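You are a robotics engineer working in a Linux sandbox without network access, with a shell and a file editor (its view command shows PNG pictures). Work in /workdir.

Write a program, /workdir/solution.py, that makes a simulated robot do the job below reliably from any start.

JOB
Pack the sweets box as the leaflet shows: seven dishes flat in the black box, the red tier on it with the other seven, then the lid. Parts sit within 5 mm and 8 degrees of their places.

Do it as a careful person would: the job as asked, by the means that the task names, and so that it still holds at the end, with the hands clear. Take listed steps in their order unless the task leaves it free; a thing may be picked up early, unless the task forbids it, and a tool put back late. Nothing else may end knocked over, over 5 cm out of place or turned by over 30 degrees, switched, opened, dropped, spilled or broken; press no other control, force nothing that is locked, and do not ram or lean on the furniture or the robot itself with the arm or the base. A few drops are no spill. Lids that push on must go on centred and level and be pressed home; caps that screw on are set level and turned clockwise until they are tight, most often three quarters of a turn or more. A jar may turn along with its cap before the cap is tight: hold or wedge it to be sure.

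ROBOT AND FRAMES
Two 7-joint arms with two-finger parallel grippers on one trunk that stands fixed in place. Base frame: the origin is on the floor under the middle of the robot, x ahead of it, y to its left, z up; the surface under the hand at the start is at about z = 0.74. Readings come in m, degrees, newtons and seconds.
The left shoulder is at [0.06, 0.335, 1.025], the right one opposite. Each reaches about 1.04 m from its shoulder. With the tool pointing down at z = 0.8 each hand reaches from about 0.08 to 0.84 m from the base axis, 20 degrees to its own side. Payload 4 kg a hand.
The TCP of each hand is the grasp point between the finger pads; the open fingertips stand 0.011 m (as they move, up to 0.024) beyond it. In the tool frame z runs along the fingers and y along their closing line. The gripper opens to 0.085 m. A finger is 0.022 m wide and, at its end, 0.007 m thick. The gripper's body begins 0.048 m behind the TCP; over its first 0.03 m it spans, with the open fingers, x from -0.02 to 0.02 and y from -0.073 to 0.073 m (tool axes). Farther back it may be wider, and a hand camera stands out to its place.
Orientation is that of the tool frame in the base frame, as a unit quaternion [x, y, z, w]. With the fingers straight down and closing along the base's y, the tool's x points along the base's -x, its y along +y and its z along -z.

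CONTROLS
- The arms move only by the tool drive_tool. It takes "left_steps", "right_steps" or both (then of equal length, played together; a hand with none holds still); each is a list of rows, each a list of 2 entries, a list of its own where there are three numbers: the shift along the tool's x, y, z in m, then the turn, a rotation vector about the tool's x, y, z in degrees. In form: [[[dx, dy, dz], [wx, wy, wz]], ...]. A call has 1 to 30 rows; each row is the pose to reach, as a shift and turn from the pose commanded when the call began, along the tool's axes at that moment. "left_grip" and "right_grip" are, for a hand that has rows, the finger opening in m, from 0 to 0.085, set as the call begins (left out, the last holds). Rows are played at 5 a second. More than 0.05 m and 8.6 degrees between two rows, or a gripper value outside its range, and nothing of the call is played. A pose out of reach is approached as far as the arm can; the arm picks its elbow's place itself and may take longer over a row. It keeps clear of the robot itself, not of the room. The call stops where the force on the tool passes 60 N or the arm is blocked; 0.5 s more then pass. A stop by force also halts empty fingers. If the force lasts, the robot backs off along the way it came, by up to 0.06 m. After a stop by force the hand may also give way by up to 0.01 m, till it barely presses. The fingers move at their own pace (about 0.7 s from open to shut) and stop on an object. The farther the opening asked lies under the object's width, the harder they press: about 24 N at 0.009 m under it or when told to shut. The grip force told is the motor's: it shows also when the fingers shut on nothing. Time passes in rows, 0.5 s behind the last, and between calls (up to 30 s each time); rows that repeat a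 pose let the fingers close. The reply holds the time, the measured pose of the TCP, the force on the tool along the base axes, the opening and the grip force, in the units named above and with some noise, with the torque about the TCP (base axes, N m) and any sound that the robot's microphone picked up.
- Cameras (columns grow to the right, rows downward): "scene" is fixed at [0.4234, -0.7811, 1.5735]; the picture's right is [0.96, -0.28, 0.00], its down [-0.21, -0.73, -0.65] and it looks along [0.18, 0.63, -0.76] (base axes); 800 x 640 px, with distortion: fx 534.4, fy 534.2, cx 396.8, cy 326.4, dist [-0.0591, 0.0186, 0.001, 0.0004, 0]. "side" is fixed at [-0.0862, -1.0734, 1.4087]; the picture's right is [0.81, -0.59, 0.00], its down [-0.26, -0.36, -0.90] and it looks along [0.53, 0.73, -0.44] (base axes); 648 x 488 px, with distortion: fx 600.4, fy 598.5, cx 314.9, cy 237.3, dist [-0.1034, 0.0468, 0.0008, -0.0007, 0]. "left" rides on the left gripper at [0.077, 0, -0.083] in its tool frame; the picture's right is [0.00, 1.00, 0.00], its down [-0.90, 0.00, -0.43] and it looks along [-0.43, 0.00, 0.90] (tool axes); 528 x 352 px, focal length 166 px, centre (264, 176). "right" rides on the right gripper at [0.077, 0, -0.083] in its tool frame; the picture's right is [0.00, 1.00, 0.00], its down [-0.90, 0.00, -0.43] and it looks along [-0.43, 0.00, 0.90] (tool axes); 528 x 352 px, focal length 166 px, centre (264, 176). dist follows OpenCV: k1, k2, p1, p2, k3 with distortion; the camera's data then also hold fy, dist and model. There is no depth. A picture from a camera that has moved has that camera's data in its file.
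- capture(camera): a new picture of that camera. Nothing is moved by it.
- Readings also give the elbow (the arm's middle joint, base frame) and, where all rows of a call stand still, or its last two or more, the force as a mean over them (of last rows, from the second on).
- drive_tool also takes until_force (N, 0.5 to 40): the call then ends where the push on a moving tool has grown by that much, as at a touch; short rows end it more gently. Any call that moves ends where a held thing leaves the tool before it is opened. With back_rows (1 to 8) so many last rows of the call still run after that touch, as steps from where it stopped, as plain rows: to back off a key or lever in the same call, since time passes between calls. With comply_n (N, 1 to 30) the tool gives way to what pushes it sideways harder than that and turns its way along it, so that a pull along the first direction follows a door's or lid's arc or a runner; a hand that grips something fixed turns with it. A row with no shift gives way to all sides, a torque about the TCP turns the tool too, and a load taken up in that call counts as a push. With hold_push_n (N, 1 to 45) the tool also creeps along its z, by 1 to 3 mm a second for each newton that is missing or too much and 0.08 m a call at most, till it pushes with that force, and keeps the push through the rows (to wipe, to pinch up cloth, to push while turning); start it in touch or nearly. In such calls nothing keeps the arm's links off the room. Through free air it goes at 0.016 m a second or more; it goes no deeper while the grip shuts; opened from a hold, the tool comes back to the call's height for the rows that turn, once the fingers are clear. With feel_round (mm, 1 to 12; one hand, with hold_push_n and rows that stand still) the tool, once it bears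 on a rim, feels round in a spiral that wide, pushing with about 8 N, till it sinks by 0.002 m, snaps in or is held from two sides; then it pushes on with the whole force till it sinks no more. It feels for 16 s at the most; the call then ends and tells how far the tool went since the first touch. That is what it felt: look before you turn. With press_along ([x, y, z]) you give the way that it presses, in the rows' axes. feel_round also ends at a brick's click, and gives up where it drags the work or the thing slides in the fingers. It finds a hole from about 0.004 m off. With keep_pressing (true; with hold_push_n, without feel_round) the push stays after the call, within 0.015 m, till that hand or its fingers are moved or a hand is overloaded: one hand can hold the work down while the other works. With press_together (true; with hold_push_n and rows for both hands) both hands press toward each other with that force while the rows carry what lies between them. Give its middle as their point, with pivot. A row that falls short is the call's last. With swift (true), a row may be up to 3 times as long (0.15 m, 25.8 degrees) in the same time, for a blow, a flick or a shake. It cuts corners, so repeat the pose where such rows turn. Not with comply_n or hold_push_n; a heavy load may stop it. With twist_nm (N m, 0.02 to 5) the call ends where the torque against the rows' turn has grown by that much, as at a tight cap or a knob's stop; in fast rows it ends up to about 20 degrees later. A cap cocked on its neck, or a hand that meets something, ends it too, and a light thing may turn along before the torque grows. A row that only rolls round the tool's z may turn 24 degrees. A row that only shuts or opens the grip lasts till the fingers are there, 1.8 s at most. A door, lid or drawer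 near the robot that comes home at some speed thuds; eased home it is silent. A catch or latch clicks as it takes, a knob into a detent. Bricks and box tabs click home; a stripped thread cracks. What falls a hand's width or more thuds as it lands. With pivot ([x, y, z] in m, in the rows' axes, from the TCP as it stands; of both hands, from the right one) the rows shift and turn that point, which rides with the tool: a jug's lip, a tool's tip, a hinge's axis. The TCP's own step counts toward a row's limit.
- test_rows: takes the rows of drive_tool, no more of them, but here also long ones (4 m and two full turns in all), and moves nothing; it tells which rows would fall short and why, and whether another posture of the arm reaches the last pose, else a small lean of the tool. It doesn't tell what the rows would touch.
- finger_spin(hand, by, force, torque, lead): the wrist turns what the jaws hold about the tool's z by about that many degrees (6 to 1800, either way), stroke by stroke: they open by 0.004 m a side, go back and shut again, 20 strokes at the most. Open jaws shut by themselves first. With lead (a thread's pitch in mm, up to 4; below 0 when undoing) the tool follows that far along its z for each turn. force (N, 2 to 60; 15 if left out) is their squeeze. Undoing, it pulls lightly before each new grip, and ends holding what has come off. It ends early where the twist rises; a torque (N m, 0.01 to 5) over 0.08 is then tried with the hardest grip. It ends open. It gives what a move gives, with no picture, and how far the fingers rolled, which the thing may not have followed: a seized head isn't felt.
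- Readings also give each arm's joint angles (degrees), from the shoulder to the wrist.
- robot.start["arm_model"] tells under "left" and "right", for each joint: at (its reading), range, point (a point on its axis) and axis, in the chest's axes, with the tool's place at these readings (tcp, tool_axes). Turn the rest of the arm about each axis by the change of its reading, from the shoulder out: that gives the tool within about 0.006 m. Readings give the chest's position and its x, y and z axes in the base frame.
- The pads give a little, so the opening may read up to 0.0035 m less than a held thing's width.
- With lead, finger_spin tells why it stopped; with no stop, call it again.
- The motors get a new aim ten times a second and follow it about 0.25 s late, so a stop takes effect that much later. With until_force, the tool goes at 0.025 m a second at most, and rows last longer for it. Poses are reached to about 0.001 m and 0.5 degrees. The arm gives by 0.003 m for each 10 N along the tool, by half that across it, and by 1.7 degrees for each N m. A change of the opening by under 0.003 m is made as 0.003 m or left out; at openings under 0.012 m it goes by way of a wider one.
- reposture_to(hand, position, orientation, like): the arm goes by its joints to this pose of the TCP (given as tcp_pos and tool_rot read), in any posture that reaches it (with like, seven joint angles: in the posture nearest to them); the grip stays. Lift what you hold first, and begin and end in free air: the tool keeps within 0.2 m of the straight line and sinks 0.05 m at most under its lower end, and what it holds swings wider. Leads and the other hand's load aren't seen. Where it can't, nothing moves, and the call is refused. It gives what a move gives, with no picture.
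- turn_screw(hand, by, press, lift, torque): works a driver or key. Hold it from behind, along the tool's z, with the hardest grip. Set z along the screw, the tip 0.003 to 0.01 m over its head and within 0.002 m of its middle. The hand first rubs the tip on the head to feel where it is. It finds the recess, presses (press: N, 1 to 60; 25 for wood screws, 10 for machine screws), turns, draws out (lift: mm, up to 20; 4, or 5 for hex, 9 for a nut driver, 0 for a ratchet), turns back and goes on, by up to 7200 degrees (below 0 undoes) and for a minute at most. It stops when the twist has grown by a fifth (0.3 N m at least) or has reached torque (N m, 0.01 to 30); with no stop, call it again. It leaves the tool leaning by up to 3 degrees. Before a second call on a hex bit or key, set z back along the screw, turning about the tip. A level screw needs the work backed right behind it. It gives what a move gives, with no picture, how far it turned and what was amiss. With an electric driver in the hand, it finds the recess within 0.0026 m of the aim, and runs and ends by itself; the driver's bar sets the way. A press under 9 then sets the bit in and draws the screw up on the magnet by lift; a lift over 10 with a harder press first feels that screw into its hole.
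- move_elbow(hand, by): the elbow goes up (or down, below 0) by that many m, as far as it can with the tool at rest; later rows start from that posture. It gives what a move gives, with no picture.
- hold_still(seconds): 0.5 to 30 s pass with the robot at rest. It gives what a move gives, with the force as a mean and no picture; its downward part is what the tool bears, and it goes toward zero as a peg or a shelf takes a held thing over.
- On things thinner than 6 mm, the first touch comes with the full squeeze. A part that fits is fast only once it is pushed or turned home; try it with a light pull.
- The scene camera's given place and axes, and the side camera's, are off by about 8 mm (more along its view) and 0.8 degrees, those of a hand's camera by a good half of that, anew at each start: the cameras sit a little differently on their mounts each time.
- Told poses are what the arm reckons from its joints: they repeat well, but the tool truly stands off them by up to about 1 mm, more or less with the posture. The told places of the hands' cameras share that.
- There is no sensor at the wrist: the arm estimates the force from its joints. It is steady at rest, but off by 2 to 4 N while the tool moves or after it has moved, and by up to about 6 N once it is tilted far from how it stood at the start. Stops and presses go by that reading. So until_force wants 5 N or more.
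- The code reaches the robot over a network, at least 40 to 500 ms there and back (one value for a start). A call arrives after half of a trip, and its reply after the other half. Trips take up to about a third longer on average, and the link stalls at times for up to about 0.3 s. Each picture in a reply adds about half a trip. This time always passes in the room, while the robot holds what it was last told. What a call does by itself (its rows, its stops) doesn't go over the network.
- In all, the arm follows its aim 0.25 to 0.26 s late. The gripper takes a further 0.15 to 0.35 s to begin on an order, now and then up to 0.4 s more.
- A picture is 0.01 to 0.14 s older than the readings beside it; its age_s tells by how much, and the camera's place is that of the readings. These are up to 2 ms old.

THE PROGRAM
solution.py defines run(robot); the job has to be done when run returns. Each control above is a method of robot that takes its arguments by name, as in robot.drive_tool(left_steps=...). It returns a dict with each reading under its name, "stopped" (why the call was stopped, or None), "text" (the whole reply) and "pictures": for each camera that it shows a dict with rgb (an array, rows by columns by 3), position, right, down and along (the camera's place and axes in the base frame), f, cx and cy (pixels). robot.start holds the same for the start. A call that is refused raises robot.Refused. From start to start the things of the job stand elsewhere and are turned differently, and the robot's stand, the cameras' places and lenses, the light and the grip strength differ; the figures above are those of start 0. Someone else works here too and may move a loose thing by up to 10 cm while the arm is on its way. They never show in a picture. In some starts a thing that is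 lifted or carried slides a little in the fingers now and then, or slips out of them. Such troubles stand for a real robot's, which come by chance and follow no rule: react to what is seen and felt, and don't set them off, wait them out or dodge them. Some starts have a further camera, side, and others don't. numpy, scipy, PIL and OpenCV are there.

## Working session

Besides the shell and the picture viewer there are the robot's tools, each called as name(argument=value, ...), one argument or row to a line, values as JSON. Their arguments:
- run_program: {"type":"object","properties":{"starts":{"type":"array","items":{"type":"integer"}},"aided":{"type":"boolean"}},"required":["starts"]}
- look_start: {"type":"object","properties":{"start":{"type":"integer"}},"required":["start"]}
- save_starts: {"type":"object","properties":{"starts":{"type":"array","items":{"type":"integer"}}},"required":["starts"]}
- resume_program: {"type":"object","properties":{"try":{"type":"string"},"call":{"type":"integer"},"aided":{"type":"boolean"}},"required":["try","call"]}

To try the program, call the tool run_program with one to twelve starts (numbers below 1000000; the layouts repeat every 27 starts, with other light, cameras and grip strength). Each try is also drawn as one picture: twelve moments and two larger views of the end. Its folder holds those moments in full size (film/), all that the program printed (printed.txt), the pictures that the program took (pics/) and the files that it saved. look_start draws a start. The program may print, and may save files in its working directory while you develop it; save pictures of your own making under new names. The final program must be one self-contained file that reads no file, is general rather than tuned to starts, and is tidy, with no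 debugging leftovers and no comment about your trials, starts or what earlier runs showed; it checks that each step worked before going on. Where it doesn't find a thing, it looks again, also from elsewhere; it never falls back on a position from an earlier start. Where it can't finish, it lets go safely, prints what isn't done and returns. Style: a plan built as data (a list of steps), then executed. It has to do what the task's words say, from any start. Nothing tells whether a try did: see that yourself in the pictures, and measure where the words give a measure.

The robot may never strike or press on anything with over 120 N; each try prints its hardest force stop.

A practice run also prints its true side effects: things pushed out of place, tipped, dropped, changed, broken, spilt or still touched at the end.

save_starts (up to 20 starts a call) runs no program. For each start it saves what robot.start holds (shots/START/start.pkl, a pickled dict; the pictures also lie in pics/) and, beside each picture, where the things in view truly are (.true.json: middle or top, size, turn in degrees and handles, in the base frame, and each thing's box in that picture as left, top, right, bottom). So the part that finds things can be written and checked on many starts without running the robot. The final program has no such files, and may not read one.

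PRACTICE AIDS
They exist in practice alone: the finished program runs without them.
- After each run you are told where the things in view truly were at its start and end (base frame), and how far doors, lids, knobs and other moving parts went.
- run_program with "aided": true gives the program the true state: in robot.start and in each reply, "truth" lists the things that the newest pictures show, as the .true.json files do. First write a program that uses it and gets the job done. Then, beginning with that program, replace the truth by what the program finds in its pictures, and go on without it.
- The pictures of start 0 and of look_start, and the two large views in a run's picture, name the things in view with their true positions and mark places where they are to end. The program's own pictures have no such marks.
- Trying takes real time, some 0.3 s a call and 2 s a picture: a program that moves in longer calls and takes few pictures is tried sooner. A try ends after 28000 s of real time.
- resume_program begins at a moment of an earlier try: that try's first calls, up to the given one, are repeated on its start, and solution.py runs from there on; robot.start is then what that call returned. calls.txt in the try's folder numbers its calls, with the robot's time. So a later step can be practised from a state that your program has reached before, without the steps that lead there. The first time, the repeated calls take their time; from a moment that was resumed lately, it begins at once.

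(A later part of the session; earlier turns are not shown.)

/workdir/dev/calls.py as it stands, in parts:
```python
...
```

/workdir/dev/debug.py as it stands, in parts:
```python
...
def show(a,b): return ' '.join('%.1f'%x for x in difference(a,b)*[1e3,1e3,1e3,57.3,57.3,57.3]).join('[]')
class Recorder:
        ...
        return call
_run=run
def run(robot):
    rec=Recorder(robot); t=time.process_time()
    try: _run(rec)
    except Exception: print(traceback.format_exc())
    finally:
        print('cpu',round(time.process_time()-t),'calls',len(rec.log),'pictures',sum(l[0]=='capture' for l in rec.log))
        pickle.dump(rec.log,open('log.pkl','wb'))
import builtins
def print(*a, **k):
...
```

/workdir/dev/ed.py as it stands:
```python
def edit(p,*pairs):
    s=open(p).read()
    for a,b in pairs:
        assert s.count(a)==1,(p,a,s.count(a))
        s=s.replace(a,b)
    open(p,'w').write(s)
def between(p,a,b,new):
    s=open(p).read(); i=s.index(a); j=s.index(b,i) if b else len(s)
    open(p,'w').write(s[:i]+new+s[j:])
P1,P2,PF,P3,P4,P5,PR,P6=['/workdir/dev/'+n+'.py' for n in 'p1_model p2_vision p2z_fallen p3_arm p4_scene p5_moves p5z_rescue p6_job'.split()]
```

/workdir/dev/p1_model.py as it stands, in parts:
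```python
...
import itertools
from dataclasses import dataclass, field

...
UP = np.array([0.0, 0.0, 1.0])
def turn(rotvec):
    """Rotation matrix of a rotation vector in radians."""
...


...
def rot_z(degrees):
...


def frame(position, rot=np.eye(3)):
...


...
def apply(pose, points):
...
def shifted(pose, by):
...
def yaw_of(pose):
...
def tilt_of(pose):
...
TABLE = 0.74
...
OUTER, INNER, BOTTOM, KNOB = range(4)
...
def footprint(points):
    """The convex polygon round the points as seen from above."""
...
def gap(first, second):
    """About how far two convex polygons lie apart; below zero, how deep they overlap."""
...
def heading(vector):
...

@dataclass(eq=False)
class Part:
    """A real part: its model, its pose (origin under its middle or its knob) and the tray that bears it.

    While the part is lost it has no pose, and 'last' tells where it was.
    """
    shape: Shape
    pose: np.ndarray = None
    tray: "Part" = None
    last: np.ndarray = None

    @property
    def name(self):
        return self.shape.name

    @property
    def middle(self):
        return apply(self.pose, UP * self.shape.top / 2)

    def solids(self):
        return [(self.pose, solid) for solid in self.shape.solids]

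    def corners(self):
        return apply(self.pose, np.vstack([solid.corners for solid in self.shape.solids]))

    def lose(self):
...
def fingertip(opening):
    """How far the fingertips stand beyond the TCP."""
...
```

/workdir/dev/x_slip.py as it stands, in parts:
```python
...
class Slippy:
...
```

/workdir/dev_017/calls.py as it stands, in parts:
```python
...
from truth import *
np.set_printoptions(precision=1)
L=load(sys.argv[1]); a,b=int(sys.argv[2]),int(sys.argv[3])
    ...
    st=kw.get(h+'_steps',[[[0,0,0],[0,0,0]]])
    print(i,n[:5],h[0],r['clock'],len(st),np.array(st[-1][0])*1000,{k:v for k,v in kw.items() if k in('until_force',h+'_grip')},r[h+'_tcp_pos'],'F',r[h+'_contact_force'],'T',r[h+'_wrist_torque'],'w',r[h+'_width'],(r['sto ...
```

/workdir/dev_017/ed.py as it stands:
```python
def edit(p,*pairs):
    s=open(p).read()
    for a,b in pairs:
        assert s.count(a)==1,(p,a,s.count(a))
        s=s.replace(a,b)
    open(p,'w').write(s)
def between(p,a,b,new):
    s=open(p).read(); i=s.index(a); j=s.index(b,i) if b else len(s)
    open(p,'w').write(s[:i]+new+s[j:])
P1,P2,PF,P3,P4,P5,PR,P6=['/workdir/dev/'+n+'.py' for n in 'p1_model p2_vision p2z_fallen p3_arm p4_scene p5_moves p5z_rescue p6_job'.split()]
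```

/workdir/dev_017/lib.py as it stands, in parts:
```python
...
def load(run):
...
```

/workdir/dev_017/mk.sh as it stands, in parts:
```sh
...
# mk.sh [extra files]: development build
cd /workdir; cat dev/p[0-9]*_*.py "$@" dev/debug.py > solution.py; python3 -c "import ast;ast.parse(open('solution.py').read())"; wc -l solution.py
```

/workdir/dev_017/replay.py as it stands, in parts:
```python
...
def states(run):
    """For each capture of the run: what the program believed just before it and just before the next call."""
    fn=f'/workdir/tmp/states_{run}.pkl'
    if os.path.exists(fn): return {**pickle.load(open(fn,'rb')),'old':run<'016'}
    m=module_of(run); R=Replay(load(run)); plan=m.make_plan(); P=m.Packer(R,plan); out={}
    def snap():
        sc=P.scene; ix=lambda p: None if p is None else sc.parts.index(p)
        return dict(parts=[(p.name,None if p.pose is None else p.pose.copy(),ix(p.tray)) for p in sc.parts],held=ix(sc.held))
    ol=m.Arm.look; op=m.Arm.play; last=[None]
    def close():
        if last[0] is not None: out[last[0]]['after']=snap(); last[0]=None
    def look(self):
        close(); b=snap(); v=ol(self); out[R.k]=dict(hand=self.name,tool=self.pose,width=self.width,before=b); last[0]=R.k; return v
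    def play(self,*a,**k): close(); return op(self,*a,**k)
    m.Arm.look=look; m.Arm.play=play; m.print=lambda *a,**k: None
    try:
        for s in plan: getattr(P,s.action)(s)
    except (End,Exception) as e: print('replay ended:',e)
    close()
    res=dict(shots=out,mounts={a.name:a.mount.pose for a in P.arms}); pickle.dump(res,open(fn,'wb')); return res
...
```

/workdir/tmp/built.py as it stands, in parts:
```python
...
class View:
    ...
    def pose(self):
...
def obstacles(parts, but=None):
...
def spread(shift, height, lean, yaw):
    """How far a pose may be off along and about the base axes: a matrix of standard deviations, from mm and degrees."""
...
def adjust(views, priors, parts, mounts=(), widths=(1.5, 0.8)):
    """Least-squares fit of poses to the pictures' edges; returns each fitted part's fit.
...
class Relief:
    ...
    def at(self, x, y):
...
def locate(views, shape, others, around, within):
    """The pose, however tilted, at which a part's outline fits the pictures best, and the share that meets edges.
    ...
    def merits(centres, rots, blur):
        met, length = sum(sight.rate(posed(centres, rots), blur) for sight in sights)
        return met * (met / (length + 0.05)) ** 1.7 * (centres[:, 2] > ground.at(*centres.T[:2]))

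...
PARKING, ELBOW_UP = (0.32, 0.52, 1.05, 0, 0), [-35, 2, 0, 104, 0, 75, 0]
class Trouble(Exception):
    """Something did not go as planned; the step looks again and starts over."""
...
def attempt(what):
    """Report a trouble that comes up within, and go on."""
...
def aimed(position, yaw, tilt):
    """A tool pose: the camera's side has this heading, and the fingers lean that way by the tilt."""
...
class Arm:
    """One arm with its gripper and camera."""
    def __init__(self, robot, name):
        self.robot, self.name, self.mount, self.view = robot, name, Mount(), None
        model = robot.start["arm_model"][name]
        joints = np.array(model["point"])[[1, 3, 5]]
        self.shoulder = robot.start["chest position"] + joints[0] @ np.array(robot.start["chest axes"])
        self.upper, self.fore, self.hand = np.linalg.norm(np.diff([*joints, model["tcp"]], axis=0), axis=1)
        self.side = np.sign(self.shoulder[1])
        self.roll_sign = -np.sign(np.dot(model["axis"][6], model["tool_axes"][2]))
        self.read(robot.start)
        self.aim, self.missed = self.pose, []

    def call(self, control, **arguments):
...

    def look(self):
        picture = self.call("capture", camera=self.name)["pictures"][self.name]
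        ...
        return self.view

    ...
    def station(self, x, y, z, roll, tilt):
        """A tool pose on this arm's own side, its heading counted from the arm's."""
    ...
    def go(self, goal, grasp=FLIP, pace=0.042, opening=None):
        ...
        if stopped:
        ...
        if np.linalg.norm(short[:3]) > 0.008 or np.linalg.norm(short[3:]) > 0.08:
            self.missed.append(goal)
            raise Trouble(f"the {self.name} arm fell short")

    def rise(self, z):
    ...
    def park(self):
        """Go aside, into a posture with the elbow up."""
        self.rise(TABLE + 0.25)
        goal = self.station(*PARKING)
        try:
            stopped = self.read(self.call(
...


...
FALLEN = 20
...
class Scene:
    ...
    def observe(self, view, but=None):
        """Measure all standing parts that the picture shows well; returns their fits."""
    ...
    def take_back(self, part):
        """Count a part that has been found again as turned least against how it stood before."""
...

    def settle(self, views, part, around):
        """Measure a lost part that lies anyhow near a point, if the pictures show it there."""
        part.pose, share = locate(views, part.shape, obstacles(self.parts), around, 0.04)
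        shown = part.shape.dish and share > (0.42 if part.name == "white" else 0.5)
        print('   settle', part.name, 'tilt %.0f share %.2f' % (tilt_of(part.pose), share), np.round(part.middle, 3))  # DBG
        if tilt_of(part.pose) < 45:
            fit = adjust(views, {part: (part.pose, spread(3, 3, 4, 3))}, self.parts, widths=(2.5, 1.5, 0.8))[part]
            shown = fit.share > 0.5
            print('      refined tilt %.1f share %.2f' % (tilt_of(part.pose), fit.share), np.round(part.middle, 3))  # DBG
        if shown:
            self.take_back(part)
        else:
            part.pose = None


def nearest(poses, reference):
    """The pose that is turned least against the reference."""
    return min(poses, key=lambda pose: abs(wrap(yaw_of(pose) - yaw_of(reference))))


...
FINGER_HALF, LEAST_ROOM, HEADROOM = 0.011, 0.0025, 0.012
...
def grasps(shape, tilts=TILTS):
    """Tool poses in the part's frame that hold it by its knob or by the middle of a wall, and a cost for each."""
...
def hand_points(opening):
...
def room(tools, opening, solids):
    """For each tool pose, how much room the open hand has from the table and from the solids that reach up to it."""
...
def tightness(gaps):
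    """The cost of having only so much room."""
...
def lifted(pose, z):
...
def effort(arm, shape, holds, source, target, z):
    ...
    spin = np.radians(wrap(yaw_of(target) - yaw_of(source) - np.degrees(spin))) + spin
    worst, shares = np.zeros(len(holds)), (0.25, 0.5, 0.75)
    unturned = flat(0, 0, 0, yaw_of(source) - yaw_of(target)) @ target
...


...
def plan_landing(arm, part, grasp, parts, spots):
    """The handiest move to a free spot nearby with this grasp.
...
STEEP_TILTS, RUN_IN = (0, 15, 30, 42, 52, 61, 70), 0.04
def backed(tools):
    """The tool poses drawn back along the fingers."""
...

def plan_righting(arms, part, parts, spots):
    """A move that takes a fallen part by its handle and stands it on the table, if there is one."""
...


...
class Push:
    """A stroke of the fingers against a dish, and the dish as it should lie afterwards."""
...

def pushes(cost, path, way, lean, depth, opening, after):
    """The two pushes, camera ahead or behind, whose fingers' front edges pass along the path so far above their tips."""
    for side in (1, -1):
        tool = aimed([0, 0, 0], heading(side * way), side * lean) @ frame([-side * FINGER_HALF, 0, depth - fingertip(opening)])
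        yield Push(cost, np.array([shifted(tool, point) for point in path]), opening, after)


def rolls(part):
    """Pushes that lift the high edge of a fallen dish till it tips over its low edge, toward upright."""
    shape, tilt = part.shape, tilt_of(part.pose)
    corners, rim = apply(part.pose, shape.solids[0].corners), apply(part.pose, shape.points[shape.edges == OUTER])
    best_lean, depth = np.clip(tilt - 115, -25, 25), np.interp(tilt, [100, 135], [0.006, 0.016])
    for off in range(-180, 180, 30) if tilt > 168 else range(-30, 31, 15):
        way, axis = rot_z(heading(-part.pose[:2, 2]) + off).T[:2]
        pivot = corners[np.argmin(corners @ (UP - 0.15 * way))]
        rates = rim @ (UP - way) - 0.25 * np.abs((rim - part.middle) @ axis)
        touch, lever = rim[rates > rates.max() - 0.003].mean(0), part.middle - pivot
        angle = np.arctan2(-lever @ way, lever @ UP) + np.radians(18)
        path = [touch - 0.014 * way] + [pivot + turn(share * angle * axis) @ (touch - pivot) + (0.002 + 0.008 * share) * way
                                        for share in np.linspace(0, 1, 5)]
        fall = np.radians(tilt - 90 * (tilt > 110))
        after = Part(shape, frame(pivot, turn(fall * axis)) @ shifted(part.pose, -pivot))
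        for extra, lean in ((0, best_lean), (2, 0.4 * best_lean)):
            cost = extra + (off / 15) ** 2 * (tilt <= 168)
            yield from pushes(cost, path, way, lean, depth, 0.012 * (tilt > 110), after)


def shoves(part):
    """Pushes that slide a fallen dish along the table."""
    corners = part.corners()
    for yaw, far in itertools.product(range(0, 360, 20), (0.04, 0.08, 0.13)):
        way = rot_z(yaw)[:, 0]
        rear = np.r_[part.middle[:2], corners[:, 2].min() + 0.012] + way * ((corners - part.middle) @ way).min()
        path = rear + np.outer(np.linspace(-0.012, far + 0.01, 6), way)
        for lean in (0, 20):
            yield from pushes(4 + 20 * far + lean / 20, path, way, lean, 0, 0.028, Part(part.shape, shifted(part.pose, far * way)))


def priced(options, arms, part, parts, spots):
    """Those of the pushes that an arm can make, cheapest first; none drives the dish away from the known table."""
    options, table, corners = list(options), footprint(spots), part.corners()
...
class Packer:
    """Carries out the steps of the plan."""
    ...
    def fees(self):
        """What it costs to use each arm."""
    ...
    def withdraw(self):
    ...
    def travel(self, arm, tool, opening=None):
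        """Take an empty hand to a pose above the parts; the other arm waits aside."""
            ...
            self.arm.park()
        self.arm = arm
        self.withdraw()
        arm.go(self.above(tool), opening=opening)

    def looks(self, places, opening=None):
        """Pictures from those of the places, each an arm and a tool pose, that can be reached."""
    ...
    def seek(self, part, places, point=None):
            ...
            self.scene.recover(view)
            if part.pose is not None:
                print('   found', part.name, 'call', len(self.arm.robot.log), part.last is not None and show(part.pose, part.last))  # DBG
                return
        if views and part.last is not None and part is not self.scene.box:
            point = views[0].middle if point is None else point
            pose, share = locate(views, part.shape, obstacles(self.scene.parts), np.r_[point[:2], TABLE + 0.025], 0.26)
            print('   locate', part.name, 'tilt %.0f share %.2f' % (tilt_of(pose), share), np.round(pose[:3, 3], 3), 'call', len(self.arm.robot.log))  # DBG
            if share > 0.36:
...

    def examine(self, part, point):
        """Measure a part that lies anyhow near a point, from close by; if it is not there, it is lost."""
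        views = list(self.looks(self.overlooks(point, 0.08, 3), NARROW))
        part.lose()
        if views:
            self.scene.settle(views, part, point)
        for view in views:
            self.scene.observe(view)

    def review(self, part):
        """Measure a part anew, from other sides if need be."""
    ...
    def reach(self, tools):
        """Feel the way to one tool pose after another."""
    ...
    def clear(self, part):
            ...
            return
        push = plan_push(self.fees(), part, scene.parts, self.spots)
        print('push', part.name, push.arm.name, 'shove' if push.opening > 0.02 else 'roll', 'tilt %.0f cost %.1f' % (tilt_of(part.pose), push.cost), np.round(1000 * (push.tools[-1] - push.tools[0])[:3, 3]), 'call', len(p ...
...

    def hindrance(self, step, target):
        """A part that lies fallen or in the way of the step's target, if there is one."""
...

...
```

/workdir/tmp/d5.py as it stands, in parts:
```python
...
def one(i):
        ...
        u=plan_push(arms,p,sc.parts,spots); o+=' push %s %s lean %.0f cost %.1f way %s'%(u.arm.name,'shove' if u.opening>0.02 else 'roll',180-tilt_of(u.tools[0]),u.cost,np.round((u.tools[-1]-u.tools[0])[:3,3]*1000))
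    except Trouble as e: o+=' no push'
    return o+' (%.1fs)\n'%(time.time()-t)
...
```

```bash
cd /workdir && export OMP_NUM_THREADS=1 && sed -i 's/np.set_printoptions(precision=1)/np.set_printoptions(precision=3)/; s/np.array(st\[-1\]\[0\])\*1000,/np.int32(np.round(np.r_[np.array(st[-1][0])*1000,st[-1][1]])),/; s/,.T.,r\[h+._wrist_torque.\]//' dev/calls.py && python3 dev/calls.py 019_start0 335 352 j | cut -c1-250; python3 - <<'EOF'
import sys; sys.path.insert(0,'/workdir/dev')
from truth import *
L=load('019_start0'); print(L[342][2]['text']); print(L[343][2]['text']); print(L[345][2]['text']); print(L[0][2]['arm_model']['right']['range'])
EOF
python3 dev/calls.py 019_start1 140 172 | cut -c1-220; grep -n -A22 "found blue" runs/019_start1/debug.txt
```

```text
335 capture right
336 drive r 921.0 18 [ 45  45   0   0   0 -90] {'right_grip': 0.02} [0.6642, -0.2474, 0.9507] F [-0.6, 1.4, -0.9] w 0.0199  [-5, 49, -32, 54, 24, 82, 69]
337 capture right
338 drive r 928.4 30 [ 84   0   0   0   0 168] {'right_grip': 0.02} [0.6643, -0.1628, 0.9506] F [-0.7, 0.5, -0.9] w 0.0199  [16, 48, 3, 50, -3, 82, -92]
339 drive r 930.0 4 [-6 -1  0  0  0 12] {'right_grip': 0.02} [0.6638, -0.1564, 0.9503] F [0.1, 1.1, -0.7] w 0.0199  [18, 49, 6, 49, -4, 83, -104]
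340 capture right
341 drive r 942.5 12 [ 96  43  50  14 -37  39] {'right_grip': np.float64(0.02959497289657594)} [0.6205, -0.253, 0.9012] F [-2.0, 0.5, 0.2] w 0.03  [-22, 35, -18, 104, -49, 29, -80]
342 drive r 948.1 24 [59  0 74  0  0  0] {'until_force': 7} [0.6205, -0.2535, 0.8056] F [-1.0, 1.0, 0.2] w 0.03  [-28, 49, -29, 107, -57, 15, -64]
343 drive r 951.1 11 [ 0  0 40  0  0  0] {'until_force': 7} [0.6364, -0.2336, 0.7741] F [-1.7, 0.7, -0.7] w 0.03  [-27, 55, -32, 104, -58, 10, -61]
344 drive r 952.6 1 [0 0 0 0 0 0] {'right_grip': 0} [0.6371, -0.2341, 0.774] F [-1.5, 1.5, -0.7] w 0.0151  [-27, 55, -31, 104, -58, 10, -61]
345 drive r 956.2 14 [ -85   -1 -107    0    0    0] {} [0.6374, -0.2337, 0.9114] F [-1.1, 0.0, -1.0] w 0.0151  [-16, 35, -14, 101, -49, 32, -85]
346 drive r 963.1 30 [-27  -7  -3 -42 -11 174] {} [0.6549, -0.224, 0.9301] F [-2.0, -0.4, -1.2] w 0.0151  [31, 64, 72, 118, 53, -104, -46]
347 drive r 966.4 12 [  9  10  20  44 -22 -26] {} [0.6772, -0.2154, 0.9307] F [-0.7, 0.8, 0.2] w 0.0149  [13, 62, 56, 56, 100, -106, -56]
348 capture right
349 drive r 968.5 3 [1 0 0 0 0 0] {} [0.6772, -0.2151, 0.932] F [-1.4, -0.3, 0.1] w 0.0149  [12, 62, 56, 55, 100, -106, -56]
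350 drive r 975.3 30 [-75   0  90   0   0   0] {'until_force': 7} [0.6764, -0.2147, 0.8145] F [-1.2, 0.2, -0.6] w 0.0149  [13, 70, 53, 60, 97, -98, -47]
351 drive r 976.9 4 [-10   0  12   0   0   0] {'until_force': 7} [0.6771, -0.2147, 0.8005] F [-0.9, 0.8, 3.3] w 0.0149  [13, 72, 52, 60, 97, -97, -47]
352 drive r 978.3 1 [0 0 0 0 0 0] {'right_grip': 0.0238} [0.6761, -0.2149, 0.799] F [-1.1, 0.2, -0.4] w 0.0235  [13, 72, 52, 60, 97, -97, -46]
clock: 948.1
left_tcp_pos: [0.32, 0.5198, 1.0499]
left_tool_rot: [0.953, 0.302, 0.001, 0.0]
left_contact_force: [-0.1, -0.1, -1.6]
left_wrist_torque: [0.09, -0.06, -0.12]
left_width: 0.0139
left_grip_force: 0.1
left_joint angles: [-29.5, 2.4, 7.2, 103.4, -0.3, 74.1, 1.5]
left_elbow: [0.0729, 0.3439, 1.445]
right_tcp_pos: [0.6205, -0.2535, 0.8056]
right_tool_rot: [-0.399, 0.855, 0.138, 0.301]
right_contact_force: [-1.0, 1.0, 0.2]
right_wrist_torque: [-0.32, 0.18, 0.16]
right_width: 0.03
right_grip_force: 0.0
right_joint angles: [-28.4, 48.9, -28.8, 107.1, -57.0, 14.6, -63.7]
right_elbow: [0.3341, -0.4849, 1.304]
right joints allow a turn about the tool's z of: [120.0, -360.0]
chest position: [0.0002, -0.0, 1.0248]
chest axes: [[1.0, 0.0, 0.0], [0.0, 1.0, 0.0], [0.0, 0.0, 1.0]]
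clock: 951.1
left_tcp_pos: [0.32, 0.5198, 1.0499]
left_tool_rot: [0.953, 0.302, 0.001, 0.0]
left_contact_force: [0.1, -0.1, -1.6]
left_wrist_torque: [0.1, -0.03, -0.13]
left_width: 0.0139
left_grip_force: 0.1
left_joint angles: [-29.5, 2.4, 7.2, 103.4, -0.3, 74.1, 1.5]
left_elbow: [0.0729, 0.3439, 1.445]
right_tcp_pos: [0.6364, -0.2336, 0.7741]
right_tool_rot: [-0.4, 0.855, 0.138, 0.301]
right_contact_force: [-1.7, 0.7, -0.7]
right_wrist_torque: [-0.26, 0.07, 0.23]
right_width: 0.03
right_grip_force: 0.0
right_joint angles: [-26.9, 54.8, -31.5, 104.5, -58.4, 9.6, -61.2]
right_elbow: [0.362, -0.49, 1.27]
right joints allow a turn about the tool's z of: [130.0, -360.0]
chest position: [0.0002, -0.0, 1.0248]
chest axes: [[1.0, 0.0, 0.0], [0.0, 1.0, 0.0], [0.0, 0.0, 1.0]]
clock: 956.2
left_tcp_pos: [0.32, 0.5198, 1.0499]
left_tool_rot: [0.953, 0.302, 0.001, 0.0]
left_contact_force: [-0.2, -0.2, -1.6]
left_wrist_torque: [0.08, -0.08, -0.09]
left_width: 0.0139
left_grip_force: 0.0
left_joint angles: [-29.5, 2.4, 7.2, 103.4, -0.3, 74.1, 1.5]
left_elbow: [0.0729, 0.3439, 1.445]
right_tcp_pos: [0.6374, -0.2337, 0.9114]
right_tool_rot: [-0.398, 0.856, 0.139, 0.299]
right_contact_force: [-1.1, 0.0, -1.0]
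right_wrist_torque: [-0.21, 0.02, 0.29]
right_width: 0.0151
right_grip_force: 23.8
right_joint angles: [-15.7, 34.7, -13.6, 100.8, -48.9, 31.7, -84.7]
right_elbow: [0.288, -0.4, 1.372]
right joints allow a turn about the tool's z of: [100.0, -360.0]
chest position: [0.0002, -0.0, 1.0248]
chest axes: [[1.0, 0.0, 0.0], [0.0, 1.0, 0.0], [0.0, 0.0, 1.0]]
[[-175.0, 175.0], [-126.0, 126.0], [-175.0, 175.0], [2.0, 145.0], [-175.0, 175.0], [-117.0, 117.0], [-175.0, 175.0]]
140 drive l 367.8 30 [  84    0    0    0    0 -168] {'left_grip': 0.02} [0.5093, -0.0753, 0.8996] F [-0.7, 1.2, -1.8] w 0.02  
141 drive l 369.4 4 [ -6   1   0   0   0 -12] {'left_grip': 0.02} [0.5061, -0.08, 0.8991] F [-1.7, 0.6, -0.7] w 0.02  
142 capture left
143 drive l 372.3 8 [62  9 50  0  0 31] {'left_grip': 0.0238} [0.5453, -0.0307, 0.8492] F [-0.8, 0.8, 0.5] w 0.0241  
144 capture left
145 drive l 374.0 3 [ 0  1  0  0  0 -2] {'left_grip': np.float64(0.0328)} [0.5457, -0.0331, 0.8488] F [-1.2, 1.8, -1.0] w 0.0328  
146 drive l 377.2 13 [ 0  0 49  0  0  0] {'until_force': 7} [0.5457, -0.033, 0.8081] F [-1.6, -1.0, 1.0] w 0.0328 stopped in row 13 (left hand): the force on the tool changed by as much as was asked; the  
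147 drive l 378.4 1 [0 0 0 0 0 0] {'left_grip': 0.0388} [0.5457, -0.0329, 0.8081] F [-1.8, -1.2, 0.3] w 0.0389  
148 drive l 379.9 5 [  0   0 -41   0   0   0] {} [0.5454, -0.0326, 0.8499] F [-0.4, -0.7, -0.3] w 0.0389  
149 drive l 383.1 13 [-21 -40   0   0   0  62] {} [0.5057, -0.0098, 0.85] F [1.4, -0.8, 0.1] w 0.0389  
150 capture left
151 drive l 386.7 13 [ 43   1   0   0   0 -61] {'left_grip': 0.0238} [0.5431, -0.0318, 0.8487] F [-2.2, 0.6, -0.9] w 0.0241  
152 capture left
153 drive l 388.4 3 [ 1  1  0  0  0 -1] {'left_grip': np.float64(0.0328)} [0.5447, -0.0323, 0.8494] F [-1.5, 0.9, 0.1] w 0.0328  
154 drive l 391.8 13 [ 0  0 49  0  0  0] {'until_force': 7} [0.5448, -0.0328, 0.8077] F [-1.1, 0.8, 0.9] w 0.0328 stopped in row 13 (left hand): the force on the tool changed by as much as was asked; the  
155 drive l 393.0 1 [0 0 0 0 0 0] {'left_grip': 0.0388} [0.5448, -0.0328, 0.8077] F [-1.4, 0.5, 0.6] w 0.0389  
156 drive l 394.6 5 [  0   0 -42   0   0   0] {} [0.5444, -0.0328, 0.8494] F [-2.1, 0.6, -1.9] w 0.0389  
157 drive l 397.7 13 [-22 -39   0   0   0  61] {} [0.5059, -0.0104, 0.85] F [-2.6, 0.6, -0.6] w 0.0389  
158 capture left
159 drive l 401.3 13 [ 43   0   0   0   0 -61] {'left_grip': 0.0238} [0.5433, -0.0324, 0.8494] F [-2.4, 0.0, -2.0] w 0.0241  
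160 capture left
161 drive l 402.9 3 [1 2 0 0 0 0] {'left_grip': np.float64(0.0328)} [0.5437, -0.0334, 0.8493] F [-2.7, 0.8, -1.5] w 0.0328  
162 drive l 406.2 13 [ 0  0 49  0  0  0] {'until_force': 7} [0.5444, -0.0325, 0.8065] F [-1.7, -1.0, 0.2] w 0.0328 stopped in row 13 (left hand): the force on the tool changed by as much as was asked; the  
163 drive l 407.4 1 [0 0 0 0 0 0] {'left_grip': 0.0388} [0.5443, -0.0325, 0.808] F [-0.6, -0.2, 0.1] w 0.0389  
164 drive l 409.0 5 [  0   0 -42   0   0   0] {} [0.544, -0.0334, 0.8502] F [-1.7, 0.8, 0.4] w 0.0389  
165 drive l 412.2 13 [-22 -39   0   0   0  61] {} [0.5047, -0.0113, 0.8494] F [-0.7, 0.0, -0.8] w 0.0389  
166 capture left
167 drive l 415.7 13 [ 42   0   0   0   0 -60] {'left_grip': 0.0238} [0.5418, -0.0323, 0.8492] F [-1.5, 1.9, 0.1] w 0.0241  
168 capture left
169 drive l 417.4 3 [1 1 0 0 0 0] {'left_grip': np.float64(0.0328)} [0.5434, -0.0328, 0.8493] F [-1.3, 1.2, -0.9] w 0.0328  
170 drive l 420.6 13 [ 0  0 49  0  0  0] {'until_force': 7} [0.5433, -0.033, 0.7999] F [-1.6, 0.2, -1.0] w 0.0328  
171 drive l 422.0 1 [0 0 0 0 0 0] {'left_grip': 0} [0.5436, -0.0328, 0.8007] F [-2.1, 1.0, 1.1] w 0.0148  
172 drive l 424.4 9 [  0   0 -70   0   0   0] {} [0.5429, -0.0328, 0.8702] F [-2.1, 1.4, -0.8] w 0.0148  
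35:   found blue call 143 [16.4 9.8 -23.0 50.7 -74.5 -10.2]
36-put the blue dish into the box left True 0.2 tilt 0 call 143
37-   pick off [0.3 -1.3 1.3 0.0 0.0 2.4]
38-move the blue part: the fingers met something on their way
39-put the blue dish into the box left True 0.2 tilt 0 call 151
40-   pick off [1.3 -0.5 0.2 -0.0 0.0 0.6]
41-move the blue part: the fingers met something on their way
42-put the blue dish into the box left True 0.2 tilt 0 call 159
43-   pick off [1.6 -1.2 -0.7 -0.1 -0.0 0.3]
44-move the blue part: the fingers met something on their way
45-put the blue dish into the box left True 0.2 tilt 0 call 167
46-   pick off [1.5 -0.7 -0.3 -0.1 -0.0 0.5]
47-      gauge 0.76 150 [-5.6 -1.0 0.4 -0.2 0.6 -3.3] 0.77 151 [-7.0 -1.2 0.0 -0.7 2.6 -3.4]
48-   target off [5.0 1.5 -0.4 0.2 -0.6 3.3] 0.80 265 [0.09 0.07 0.05]
49-      gauge 0.77 151 [-0.4 0.5 -0.1 0.1 0.4 -0.1] 0.77 150 [-1.3 0.6 -0.3 0.7 2.1 -0.9]
50-   target off [-0.0 -0.1 0.1 -0.1 -0.4 0.0] 0.67 190 [0.19 0.08 0.09]
51-   down False [0.5 -0.1 2.3 -0.0 0.1 -0.1] call 179
52-      gauge 0.85 184 [0.3 -0.2 0.2 0.0 0.0 -0.1] 0.85 184 [0.4 -0.2 0.5 0.0 -0.0 -0.1]
53-   after [0.3 -0.2 0.2 0.0 0.0 -0.1]
54-put the yellow dish into the box left False 11.2 tilt 21 call 182
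55-   pick off [-0.3 -0.1 0.2 -0.0 0.0 0.3]
56-INJECTED slip, tilt 38 call 193
57-move the yellow part: the left arm was stopped (the thing left the tool)
```

```bash
cd /workdir && export OMP_NUM_THREADS=1 && python3 - <<'EOF'
import sys; sys.path.insert(0,'dev')
from ed import *
edit('dev/replay.py',("P=m.Packer(R,plan)","P=m.Packer(m.Slippy(R) if hasattr(m,'Slippy') else R,plan)"),
("    fn=f'/workdir/tmp/states_{run}.pkl'\n","    fn=f'/workdir/tmp/states_{run}.pkl'\n    if os.path.exists(f'/workdir/runs/{run}/states.pkl'): fn=f'/workdir/runs/{run}/states.pkl'\n"))
edit('dev/debug.py',("_run=run\n",'''_S={'shots':{}}; _P=[]; _open=[]
def _snap():
    sc=_P[0].scene; ix=lambda p: None if p is None else sc.parts.index(p)
    return dict(parts=[(p.name,None if p.pose is None else p.pose.copy(),ix(p.tray)) for p in sc.parts],held=ix(sc.held))
def _hook():
    oi,ol,op=Packer.__init__,Arm.look,Arm.play
    def close():
        while _open: _S['shots'][_open.pop()]['after']=_snap()
    def init(s,*a): oi(s,*a); _P.append(s)
    def look(s):
        close(); b=_snap(); v=ol(s); k=len(s.robot.log)-1; _S['shots'][k]=dict(hand=s.name,tool=s.pose,width=s.width,before=b,after=b); _open.append(k); return v
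    def play(s,*a,**k): close(); return op(s,*a,**k)
    Packer.__init__,Arm.look,Arm.play=init,look,play
_run=run
'''),("    rec=Recorder(robot);","    _hook(); rec=Recorder(robot);"),
("        pickle.dump(rec.log,open('log.pkl','wb'))\n","        pickle.dump(rec.log,open('log.pkl','wb')); pickle.dump({**_S,'mounts':{a.name:a.mount.pose for a in _P[0].arms},'spots':_P[0].spots},open('states.pkl','wb'))\n"))
EOF
time python3 tmp/ov.py 019_start1 142,144,150,168 1.6 2; python3 - <<'EOF'
import sys; sys.path.insert(0,'/workdir/dev')
from replay import *
L=load('019_start1'); S=states('019_start1')
for k in (142,144,150,152,160,168):
    print(k,[x for x in L[k][2]['truth'] if 'blue' in x['name']],[(p[:3,3],yaw_of(p)) for n,p,t in S['shots'][k]['after']['parts'] if n=='blue'])
EOF
```

```text
replay ended: all attempts failed
ok
142 [{'name': 'blue dried plum dish', 'centre': [0.543, -0.033, 0.774], 'size': [0.12, 0.041, 0.044], 'yaw': 122.0, 'tilt': 36, 'foot_top_z': [0.745, 0.804]}] [(array([ 0.545, -0.031,  0.745]), np.float64(-60.77627676465825))]
144 [{'name': 'blue dried plum dish', 'centre': [0.543, -0.033, 0.774], 'size': [0.12, 0.041, 0.044], 'yaw': 122.0, 'tilt': 36, 'foot_top_z': [0.745, 0.804]}] [(array([ 0.545, -0.033,  0.746]), np.float64(-58.38985560890865))]
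150 [{'name': 'blue dried plum dish', 'centre': [0.542, -0.033, 0.774], 'size': [0.12, 0.041, 0.044], 'yaw': 122.0, 'tilt': 30, 'foot_top_z': [0.745, 0.803]}] [(array([ 0.543, -0.032,  0.746]), np.float64(-59.31601506139276))]
152 [{'name': 'blue dried plum dish', 'centre': [0.542, -0.033, 0.774], 'size': [0.12, 0.041, 0.044], 'yaw': 122.0, 'tilt': 30, 'foot_top_z': [0.745, 0.803]}] [(array([ 0.545, -0.033,  0.746]), np.float64(-58.70481330559513))]
160 [{'name': 'blue dried plum dish', 'centre': [0.542, -0.033, 0.774], 'size': [0.12, 0.041, 0.044], 'yaw': 121.0, 'tilt': 28, 'foot_top_z': [0.745, 0.803]}] [(array([ 0.544, -0.033,  0.746]), np.float64(-59.136043543164924))]
168 [{'name': 'blue dried plum dish', 'centre': [0.542, -0.033, 0.773], 'size': [0.12, 0.041, 0.044], 'yaw': 121.0, 'tilt': 24, 'foot_top_z': [0.745, 0.802]}] [(array([ 0.543, -0.033,  0.746]), np.float64(-59.08163422139495))]
real	1m34.173s
user	1m35.405s
sys	0m2.606s
```

View /workdir/tmp/m1.png

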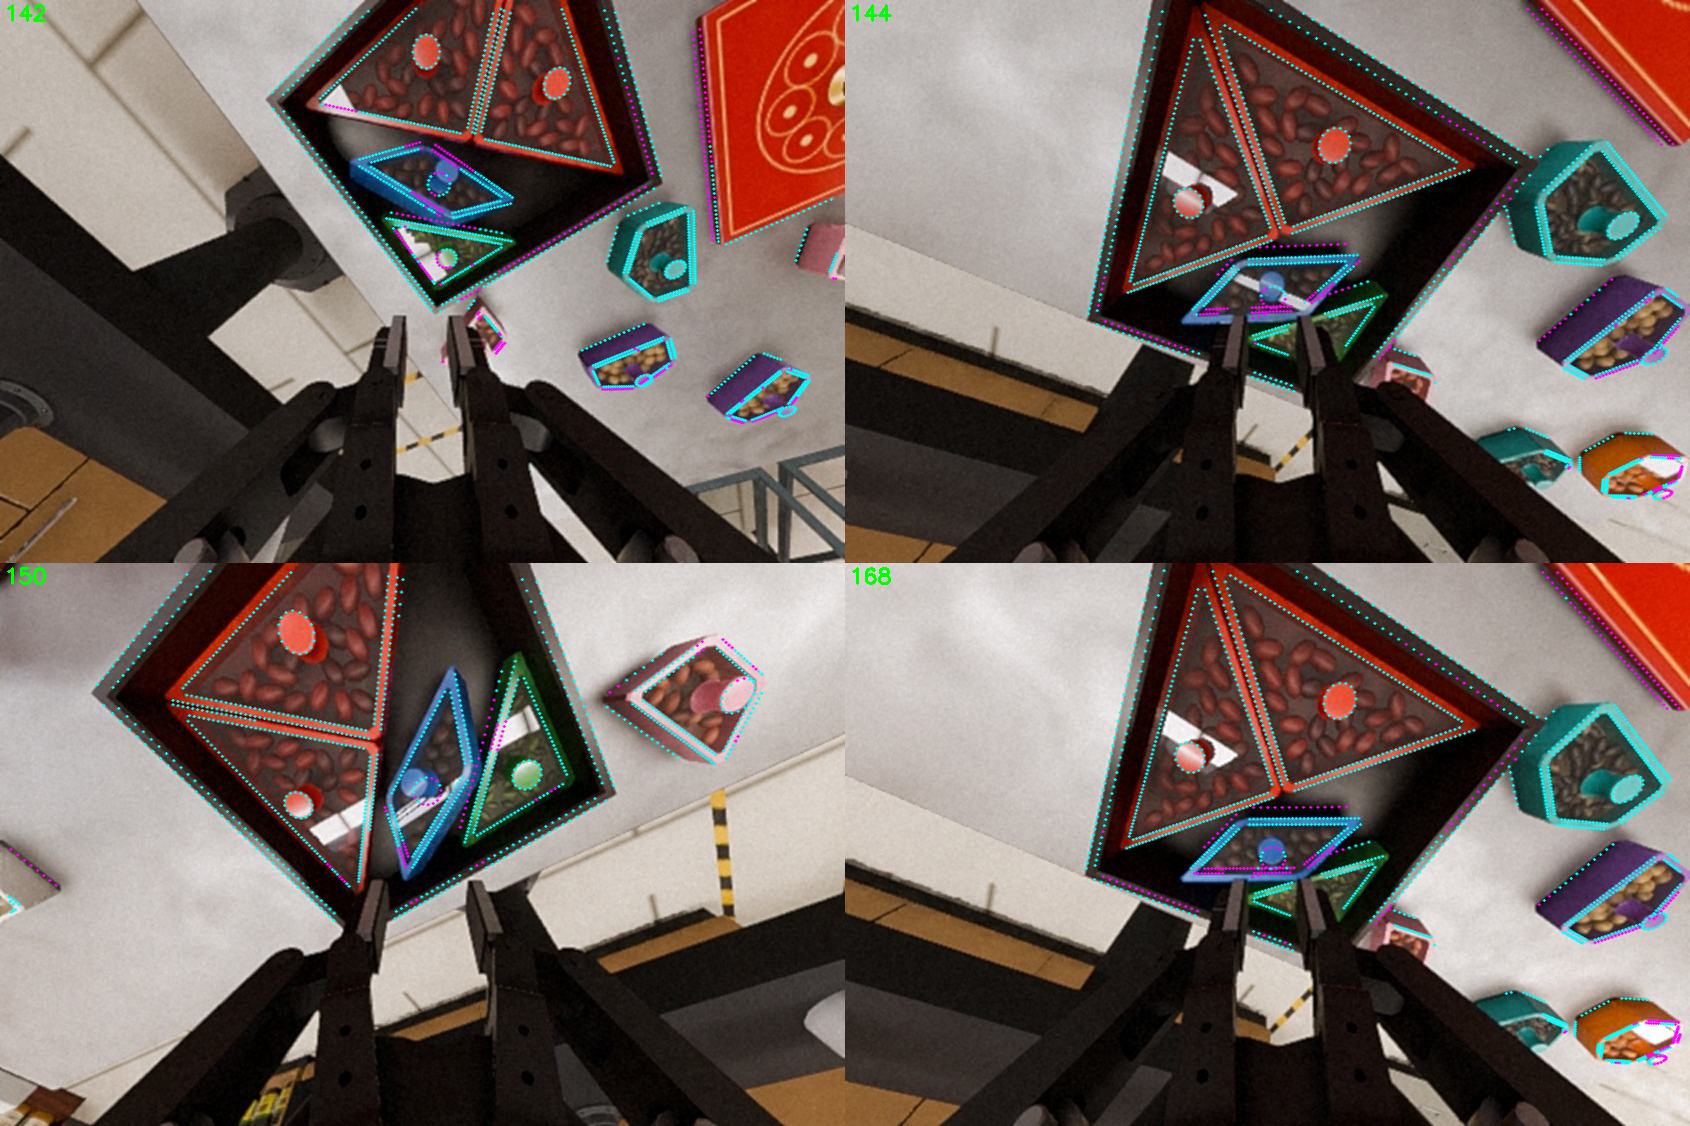

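```bash
cd /workdir && export OMP_NUM_THREADS=1 && cat > tmp/e.py <<'EOF'
import sys; sys.path.insert(0,'dev')
from ed import *
edit(PF,("(centres[:, 2] > ground.at(*centres.T[:2]))","(centres[:, 2] > ground.at(*centres.T[:2]) + 0.008)"))
between(P4,"    def settle(self","def nearest(",'''    def settle(self, views, part, around):
        """Measure a part that lies anyhow near a point; it is lost if the pictures do not show it there."""
        guesses, trials = [] if part.pose is None else [part.pose], [(0, None)]
        part.lose()
        pose, share = locate(views, part.shape, obstacles(self.parts), around, 0.04)
        print('   settle', part.name, 'tilt %.0f share %.2f' % (tilt_of(pose), share), np.round(Part(part.shape, pose).middle, 3))  # DBG
        if share > (0.42 if part.name == "white" else 0.48):
            guesses.append(pose)
            trials += [(share, pose)] if part.shape.dish and tilt_of(pose) >= 45 else []
        for part.pose in (guess for guess in guesses if tilt_of(guess) < 45):
            fit = adjust(views, {part: (part.pose, spread(3, 3, 4, 3))}, self.parts, widths=(2.5, 1.5, 0.8))[part]
            trials += [(fit.share, part.pose)] if fit.share > 0.5 else []
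            print('   settle refined tilt %.1f share %.2f' % (tilt_of(part.pose), fit.share), np.round(part.middle, 3))  # DBG
        part.pose = max(trials, key=lambda trial: trial[0])[1]
        if part.pose is not None:
            self.take_back(part)


''')
edit(P5,("worst, shares = np.zeros(len(holds)), (0.25, 0.5, 0.75)","worst, shares = np.zeros(len(holds)), np.linspace(0, 1, 9)[1:-1]"))
edit(P3,("        self.aim, self.missed = self.pose, []\n","        self.aim, self.missed, self.stuck = self.pose, [], False\n"),
('''            self.missed.append(goal)
''','''            self.missed += [] if self.awry else [goal]
            self.stuck = True
'''),
('''    def look(self):''','''    @property
    def awry(self):
        """Whether the arm has left the posture that the planning counts on."""
        return self.stuck or self.joints[5] < 0 or abs(self.joints[4]) > 100

    def look(self):'''),
('''        self.rise(TABLE + 0.25)
        goal = self.station(*PARKING)
''','''        with attempt("raise the hand"):
            self.rise(TABLE + 0.25)
        goal, self.stuck = self.station(*PARKING), False
'''))
edit(P6,('''        self.arm = arm
        self.withdraw()
''','''        self.arm = arm
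        if arm.awry:
            arm.park()
        self.withdraw()
'''),
('''        part.lose()
        if views:
            self.scene.settle(views, part, point)
        for view in views:
            self.scene.observe(view)
''','''        if views:
            self.scene.settle(views, part, point)
        for view in views:
            self.scene.observe(view, but=part)
'''),
('''show(part.pose, part.last))  # DBG
                return
''','''show(part.pose, part.last))  # DBG
                if part.shape.dish and part.last is not None:
                    self.examine(part, part.middle)
            if part.pose is not None:
                return
'''),
('''        if part.pose is not None:
            self.review(part)
''','''        if part.pose is not None and part.shape.dish:
            self.examine(part, part.middle)
        elif part.pose is not None:
            self.review(part)
'''))
between(P6,"        push = plan_push(","    def hindrance",'''        push = plan_push(self.fees(), part, scene.parts, self.spots) if part.shape.dish else None
        with attempt(f"stand the {part.name} part up"):
            if not push:
                raise Trouble("the hands cannot get at it")
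            print('push', part.name, push.arm.name, 'shove' if push.opening > 0.02 else 'roll', 'tilt %.0f cost %.1f' % (tilt_of(part.pose), push.cost), np.round(1000 * (push.tools[-1] - push.tools[0])[:3, 3]), np.round(push.tools[0][:2, 2], 2), 'call', len(push.arm.robot.log))  # DBG
            self.travel(push.arm, push.tools[0], push.opening)
            self.reach(push.tools[:1])
            push.arm.play(push.tools[1:], until_force=9)
        part.lose()

''')
between(PR,"def plan_righting","@dataclass",'''def steep_grasps(arms, part, parts):
    """The cost, arm and grasp of each way to take a fallen part by its handle, cheapest first."""
    holds, leaning = grasps(part.shape, STEEP_TILTS)
    tools, solids, options = part.pose @ holds, obstacles(parts, part), []
    for arm, fee in arms.items():
        costs = fee + 0.3 * leaning + (tools[:, 2, 1] / 0.25) ** 2 + arm.strain(tools) + arm.strain(backed(tools))
        able = costs < np.inf
        if able.any():
            gaps = np.minimum(*(room(poses, part.shape.opening, solids) for poses in (tools[able], backed(tools[able]))))
            options += [(cost, arm, hold) for cost, hold in zip(costs[able] + tightness(gaps), holds[able]) if cost < np.inf]
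    return sorted(options, key=lambda option: option[0])


def plan_righting(arms, part, parts, spots):
    """A move that takes a fallen part by its handle and stands it on the table, if there is one."""
    moves = (plan_landing(arm, part, grasp, parts, spots) for _, arm, grasp in steep_grasps(arms, part, parts)[:25])
    return next(filter(None, moves), None)


''')
between(PR,"def pushes(",None,'''def pushes(cost, path, way, lean, depth, opening, after):
    """The pushes whose fingers' front edges pass along the path so far above their tips."""
    for side, bank in itertools.product((1, -1), (0, -26, 26)):
        tool = (frame([0, 0, 0], turn(np.radians(bank) * way)) @ aimed([0, 0, 0], heading(side * way), side * lean)
                @ frame([-side * FINGER_HALF, 0, depth - fingertip(opening)]))
        floor = TABLE + 0.005 - (hand_points(opening) @ tool[2, :3]).min()
        yield Push(cost + abs(bank) / 13, np.array([lifted(shifted(tool, point), floor) for point in path]), opening, after)


def rolls(part):
    """Pushes that lift the high edge of a fallen dish till it tips over its low edge, toward upright."""
    shape, tilt = part.shape, tilt_of(part.pose)
    corners, rim = apply(part.pose, shape.solids[0].corners), apply(part.pose, shape.points[shape.edges == OUTER])
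    best_lean, depth = np.clip(tilt - 115, -25, 25), np.interp(tilt, [100, 135], [0.006, 0.016])
    for off in range(-180, 180, 30) if tilt > 168 else range(-30, 31, 15):
        way, axis = rot_z(heading(-part.pose[:2, 2]) + off).T[:2]
        pivot = corners[np.argmin(corners @ (UP - 0.15 * way))]
        rates = rim @ (UP - way) - 0.25 * np.abs((rim - part.middle) @ axis)
        touch, lever = rim[rates > rates.max() - 0.003].mean(0), part.middle - pivot
        angle = np.arctan2(-lever @ way, lever @ UP) + np.radians(18)
        path = [touch - 0.014 * way] + [pivot + turn(share * angle * axis) @ (touch - pivot) + (0.002 + 0.008 * share) * way
                                        for share in np.linspace(0, 1, 5)]
        fall = np.radians(tilt - 90 * (tilt > 110))
        after = Part(shape, frame(pivot, turn(fall * axis)) @ shifted(part.pose, -pivot))
        for extra, share in ((0, 1), (2, 0.4), (2, 1.5)):
            cost = extra + (off / 15) ** 2 * (tilt <= 168)
            yield from pushes(cost, path, way, share * best_lean, depth, 0.012 * (tilt > 110), after)


def shoves(part):
    """Pushes that slide a fallen dish along the table."""
    corners = part.corners()
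    centre = np.r_[part.middle[:2], corners[:, 2].min() + 0.012]
    for yaw, far in itertools.product(range(0, 360, 20), (0.04, 0.08, 0.13)):
        way = rot_z(yaw)[:, 0]
        after = Part(part.shape, shifted(part.pose, far * way))
        for extra, lean in ((0, 0), (1, 20), (2, -20), (4, -38)):
            rear = ((corners - centre) @ way + np.tan(np.radians(min(lean, 0))) * np.maximum(corners[:, 2] - centre[2], 0)).min()
            path = centre + np.outer(rear + np.linspace(-0.012, far + 0.01, 6), way)
            yield from pushes(4 + 20 * far + extra, path, way, lean, 0, 0.028, after)


def priced(options, arms, part, others, spots):
    """For each outcome the cheapest of the pushes that an arm can make; none drives the dish off the known table."""
    table, solids, low = footprint(spots), obstacles(others), part.corners()[:, 2].min()
    tall = [(footprint(points), 3 if other.shape.dish else 9) for other in others
            for points in (apply(other.pose, solid.corners) for solid in other.shape.solids)
            if points[:, 2].max() > low + 0.005 and np.linalg.norm(other.middle - part.middle) < 0.35]
    edge = min(cv2.pointPolygonTest(table, tuple(part.middle[:2]), True) - 0.005, -0.03)
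    for after, group in itertools.groupby(options, lambda push: push.after):
        if cv2.pointPolygonTest(table, tuple(after.middle[:2]), True) < edge:
            continue
        swept, group, best = footprint([part.middle, *after.corners()]), list(group), None
        bumps = sum(fee for polygon, fee in tall if gap(swept, polygon) < -0.002)
        tools = np.array([[*push.tools, lifted(push.tools[0], TABLE + 0.17)] for push in group])
        bids = [(push.cost + bumps + fee + strain, push, arm) for arm, fee in arms.items()
                for push, strain in zip(group, arm.strain(tools).max(1))]
        for cost, push, arm in sorted(bids, key=lambda bid: bid[0]):
            if cost < (best.cost if best else np.inf):
                cost += tightness(room(push.tools, push.opening, solids).min())
            if cost < (best.cost if best else np.inf):
                best = replace(push, cost=cost, arm=arm)
        if best:
            yield best


def plan_push(arms, part, parts, spots):
    """The best way to roll a fallen dish, or to shove it to where it can be taken or rolled, if there is one."""
    others = [other for other in parts if other is not part and other.pose is not None]

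    def rolling(dish):
        return list(priced(rolls(dish), arms, dish, others, spots)) if tilt_of(dish.pose) >= FALLEN else []

    options = rolling(part)
    for push in sorted(priced(shoves(part), arms, part, others, spots), key=lambda push: push.cost):
        if all(push.cost < option.cost for option in options):
            remote = min(abs(np.linalg.norm((push.after.middle - arm.shoulder)[:2]) - 0.55) for arm in arms)
            push.cost += min([roll.cost for roll in rolling(push.after)] + [15 + 100 * remote]
                             + [cost + 2 for cost, _, _ in steep_grasps(arms, push.after, others)[:1]])
            options.append(push)
    return min(options, key=lambda push: push.cost, default=None)
''')
edit(P1,("from dataclasses import dataclass, field","from dataclasses import dataclass, field, replace"))
edit('tmp/d5.py',("except Trouble as e: o+=' no push'","except AttributeError as e: o+=' no push'"))
EOF
python3 tmp/e.py; time python3 tmp/d5.py 2>&1 | cut -c1-220
```

```text
1 green 27 [0.616 0.107] k12: grasp left rel 15 lean 12 -> 15 res 0 moved 31 cost 0.6 (0.1s) push right roll lean 25 cost 3.4 way [-16.  -4.  -5.] (2.3s)
4 white 176 [0.625 0.249] k-159:  (0.0s) push left roll lean 25 cost 3.1 way [ 15. 100.  63.] (0.7s)
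7 green 90 [0.707 0.175] k-167: grasp left rel 61 lean 30 -> 40 res 21 moved 60 cost 2.7 (0.1s) push right shove lean 26 cost 20.4 way [11. 61.  0.] (1.9s)
9 yellow 85 [0.807 0.487] k147: grasp left rel 52 lean 33 -> 40 res 12 moved 106 cost 2.1 (0.1s) push left roll lean 28 cost 6.5 way [ 57. -64.   6.] (0.2s)
10 white 144 [0.661 0.248] k-74:  (0.0s) push left roll lean 25 cost 1.9 way [-1. 79. 32.] (0.5s)
11 purple 159 [ 0.743 -0.393] k-58:  (0.0s) push right shove lean 26 cost 25.5 way [-47. -40.   0.] (0.7s)
13 pink 93 [ 0.499 -0.301] k42: grasp right rel 61 lean 32 -> 40 res 21 moved 20 cost 0.8 (0.1s) push right shove lean 0 cost 8.5 way [62.  0.  0.] (2.5s)
15 red 91 [0.502 0.376] k-101: grasp left rel 61 lean 30 -> 40 res 21 moved 93 cost 1.3 (0.1s) push left shove lean 0 cost 7.6 way [  26. -150.    0.] (0.4s)
18 white 51 [ 0.867 -0.016] k98: grasp left rel 30 lean 35 -> 30 res 0 moved 214 cost 2.9 (0.2s) no push (0.1s)
19 purple 141 [ 0.453 -0.257] k156:  (0.0s) push right roll lean 35 cost 2.8 way [ 56. -24.  21.] (0.9s)
23 green 90 [0.646 0.174] k65: grasp left rel 61 lean 29 -> 40 res 21 moved 15 cost 0.6 (0.1s) push left roll lean 25 cost 0.2 way [-33. -70.   0.] (0.9s)
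25 yellow 91 [0.788 0.184] k35:  (0.0s) push left shove lean 32 cost 12.1 way [-62.   0.   0.] (0.7s)
27 pink 90 [ 0.684 -0.381] k85: grasp right rel 52 lean 41 -> 40 res 12 moved 10 cost 0.4 (0.1s) push right roll lean 25 cost 3.2 way [ -6. -67.   5.] (0.7s)
32 yellow 90 [0.764 0.245] k28:  (0.0s) push left roll lean 25 cost 0.3 way [-62. -33.   5.] (0.8s)
34 purple 143 [ 0.429 -0.106] k-110:  (0.0s) push left roll lean 10 cost 2.0 way [24. 67. 27.] (3.1s)
35 teal 90 [ 0.59  -0.256] k156: grasp right rel 52 lean 38 -> 40 res 12 moved 8 cost 1.6 (0.1s) push right roll lean 25 cost 0.5 way [ 65. -30.   3.] (4.4s)
36 pink 88 [ 0.819 -0.461] k67: grasp right rel 70 lean 33 -> 40 res 30 moved 131 cost 1.9 (0.1s) push right roll lean 38 cost 6.3 way [-81. -62.  16.] (0.2s)
42 white 78 [0.547 0.039] k-163: grasp left rel 42 lean 36 -> 40 res 2 moved 25 cost 1.5 (0.2s) push left roll lean 25 cost 0.6 way [56. 17. -2.] (3.6s)
43 purple 141 [ 0.849 -0.391] k-75:  (0.0s) push right roll lean 28 cost 5.7 way [ 0. 81. 31.] (0.2s)
44 teal 147 [ 0.718 -0.361] k112:  (0.0s) push right roll lean 25 cost 0.6 way [ 26. -65.  27.] (0.7s)
45 orange 157 [ 0.737 -0.296] k-39:  (0.0s) push right roll lean 28 cost 5.5 way [-55.  75.  46.] (0.6s)

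real	0m16.104s
user	0m30.415s
sys	0m0.199s
```

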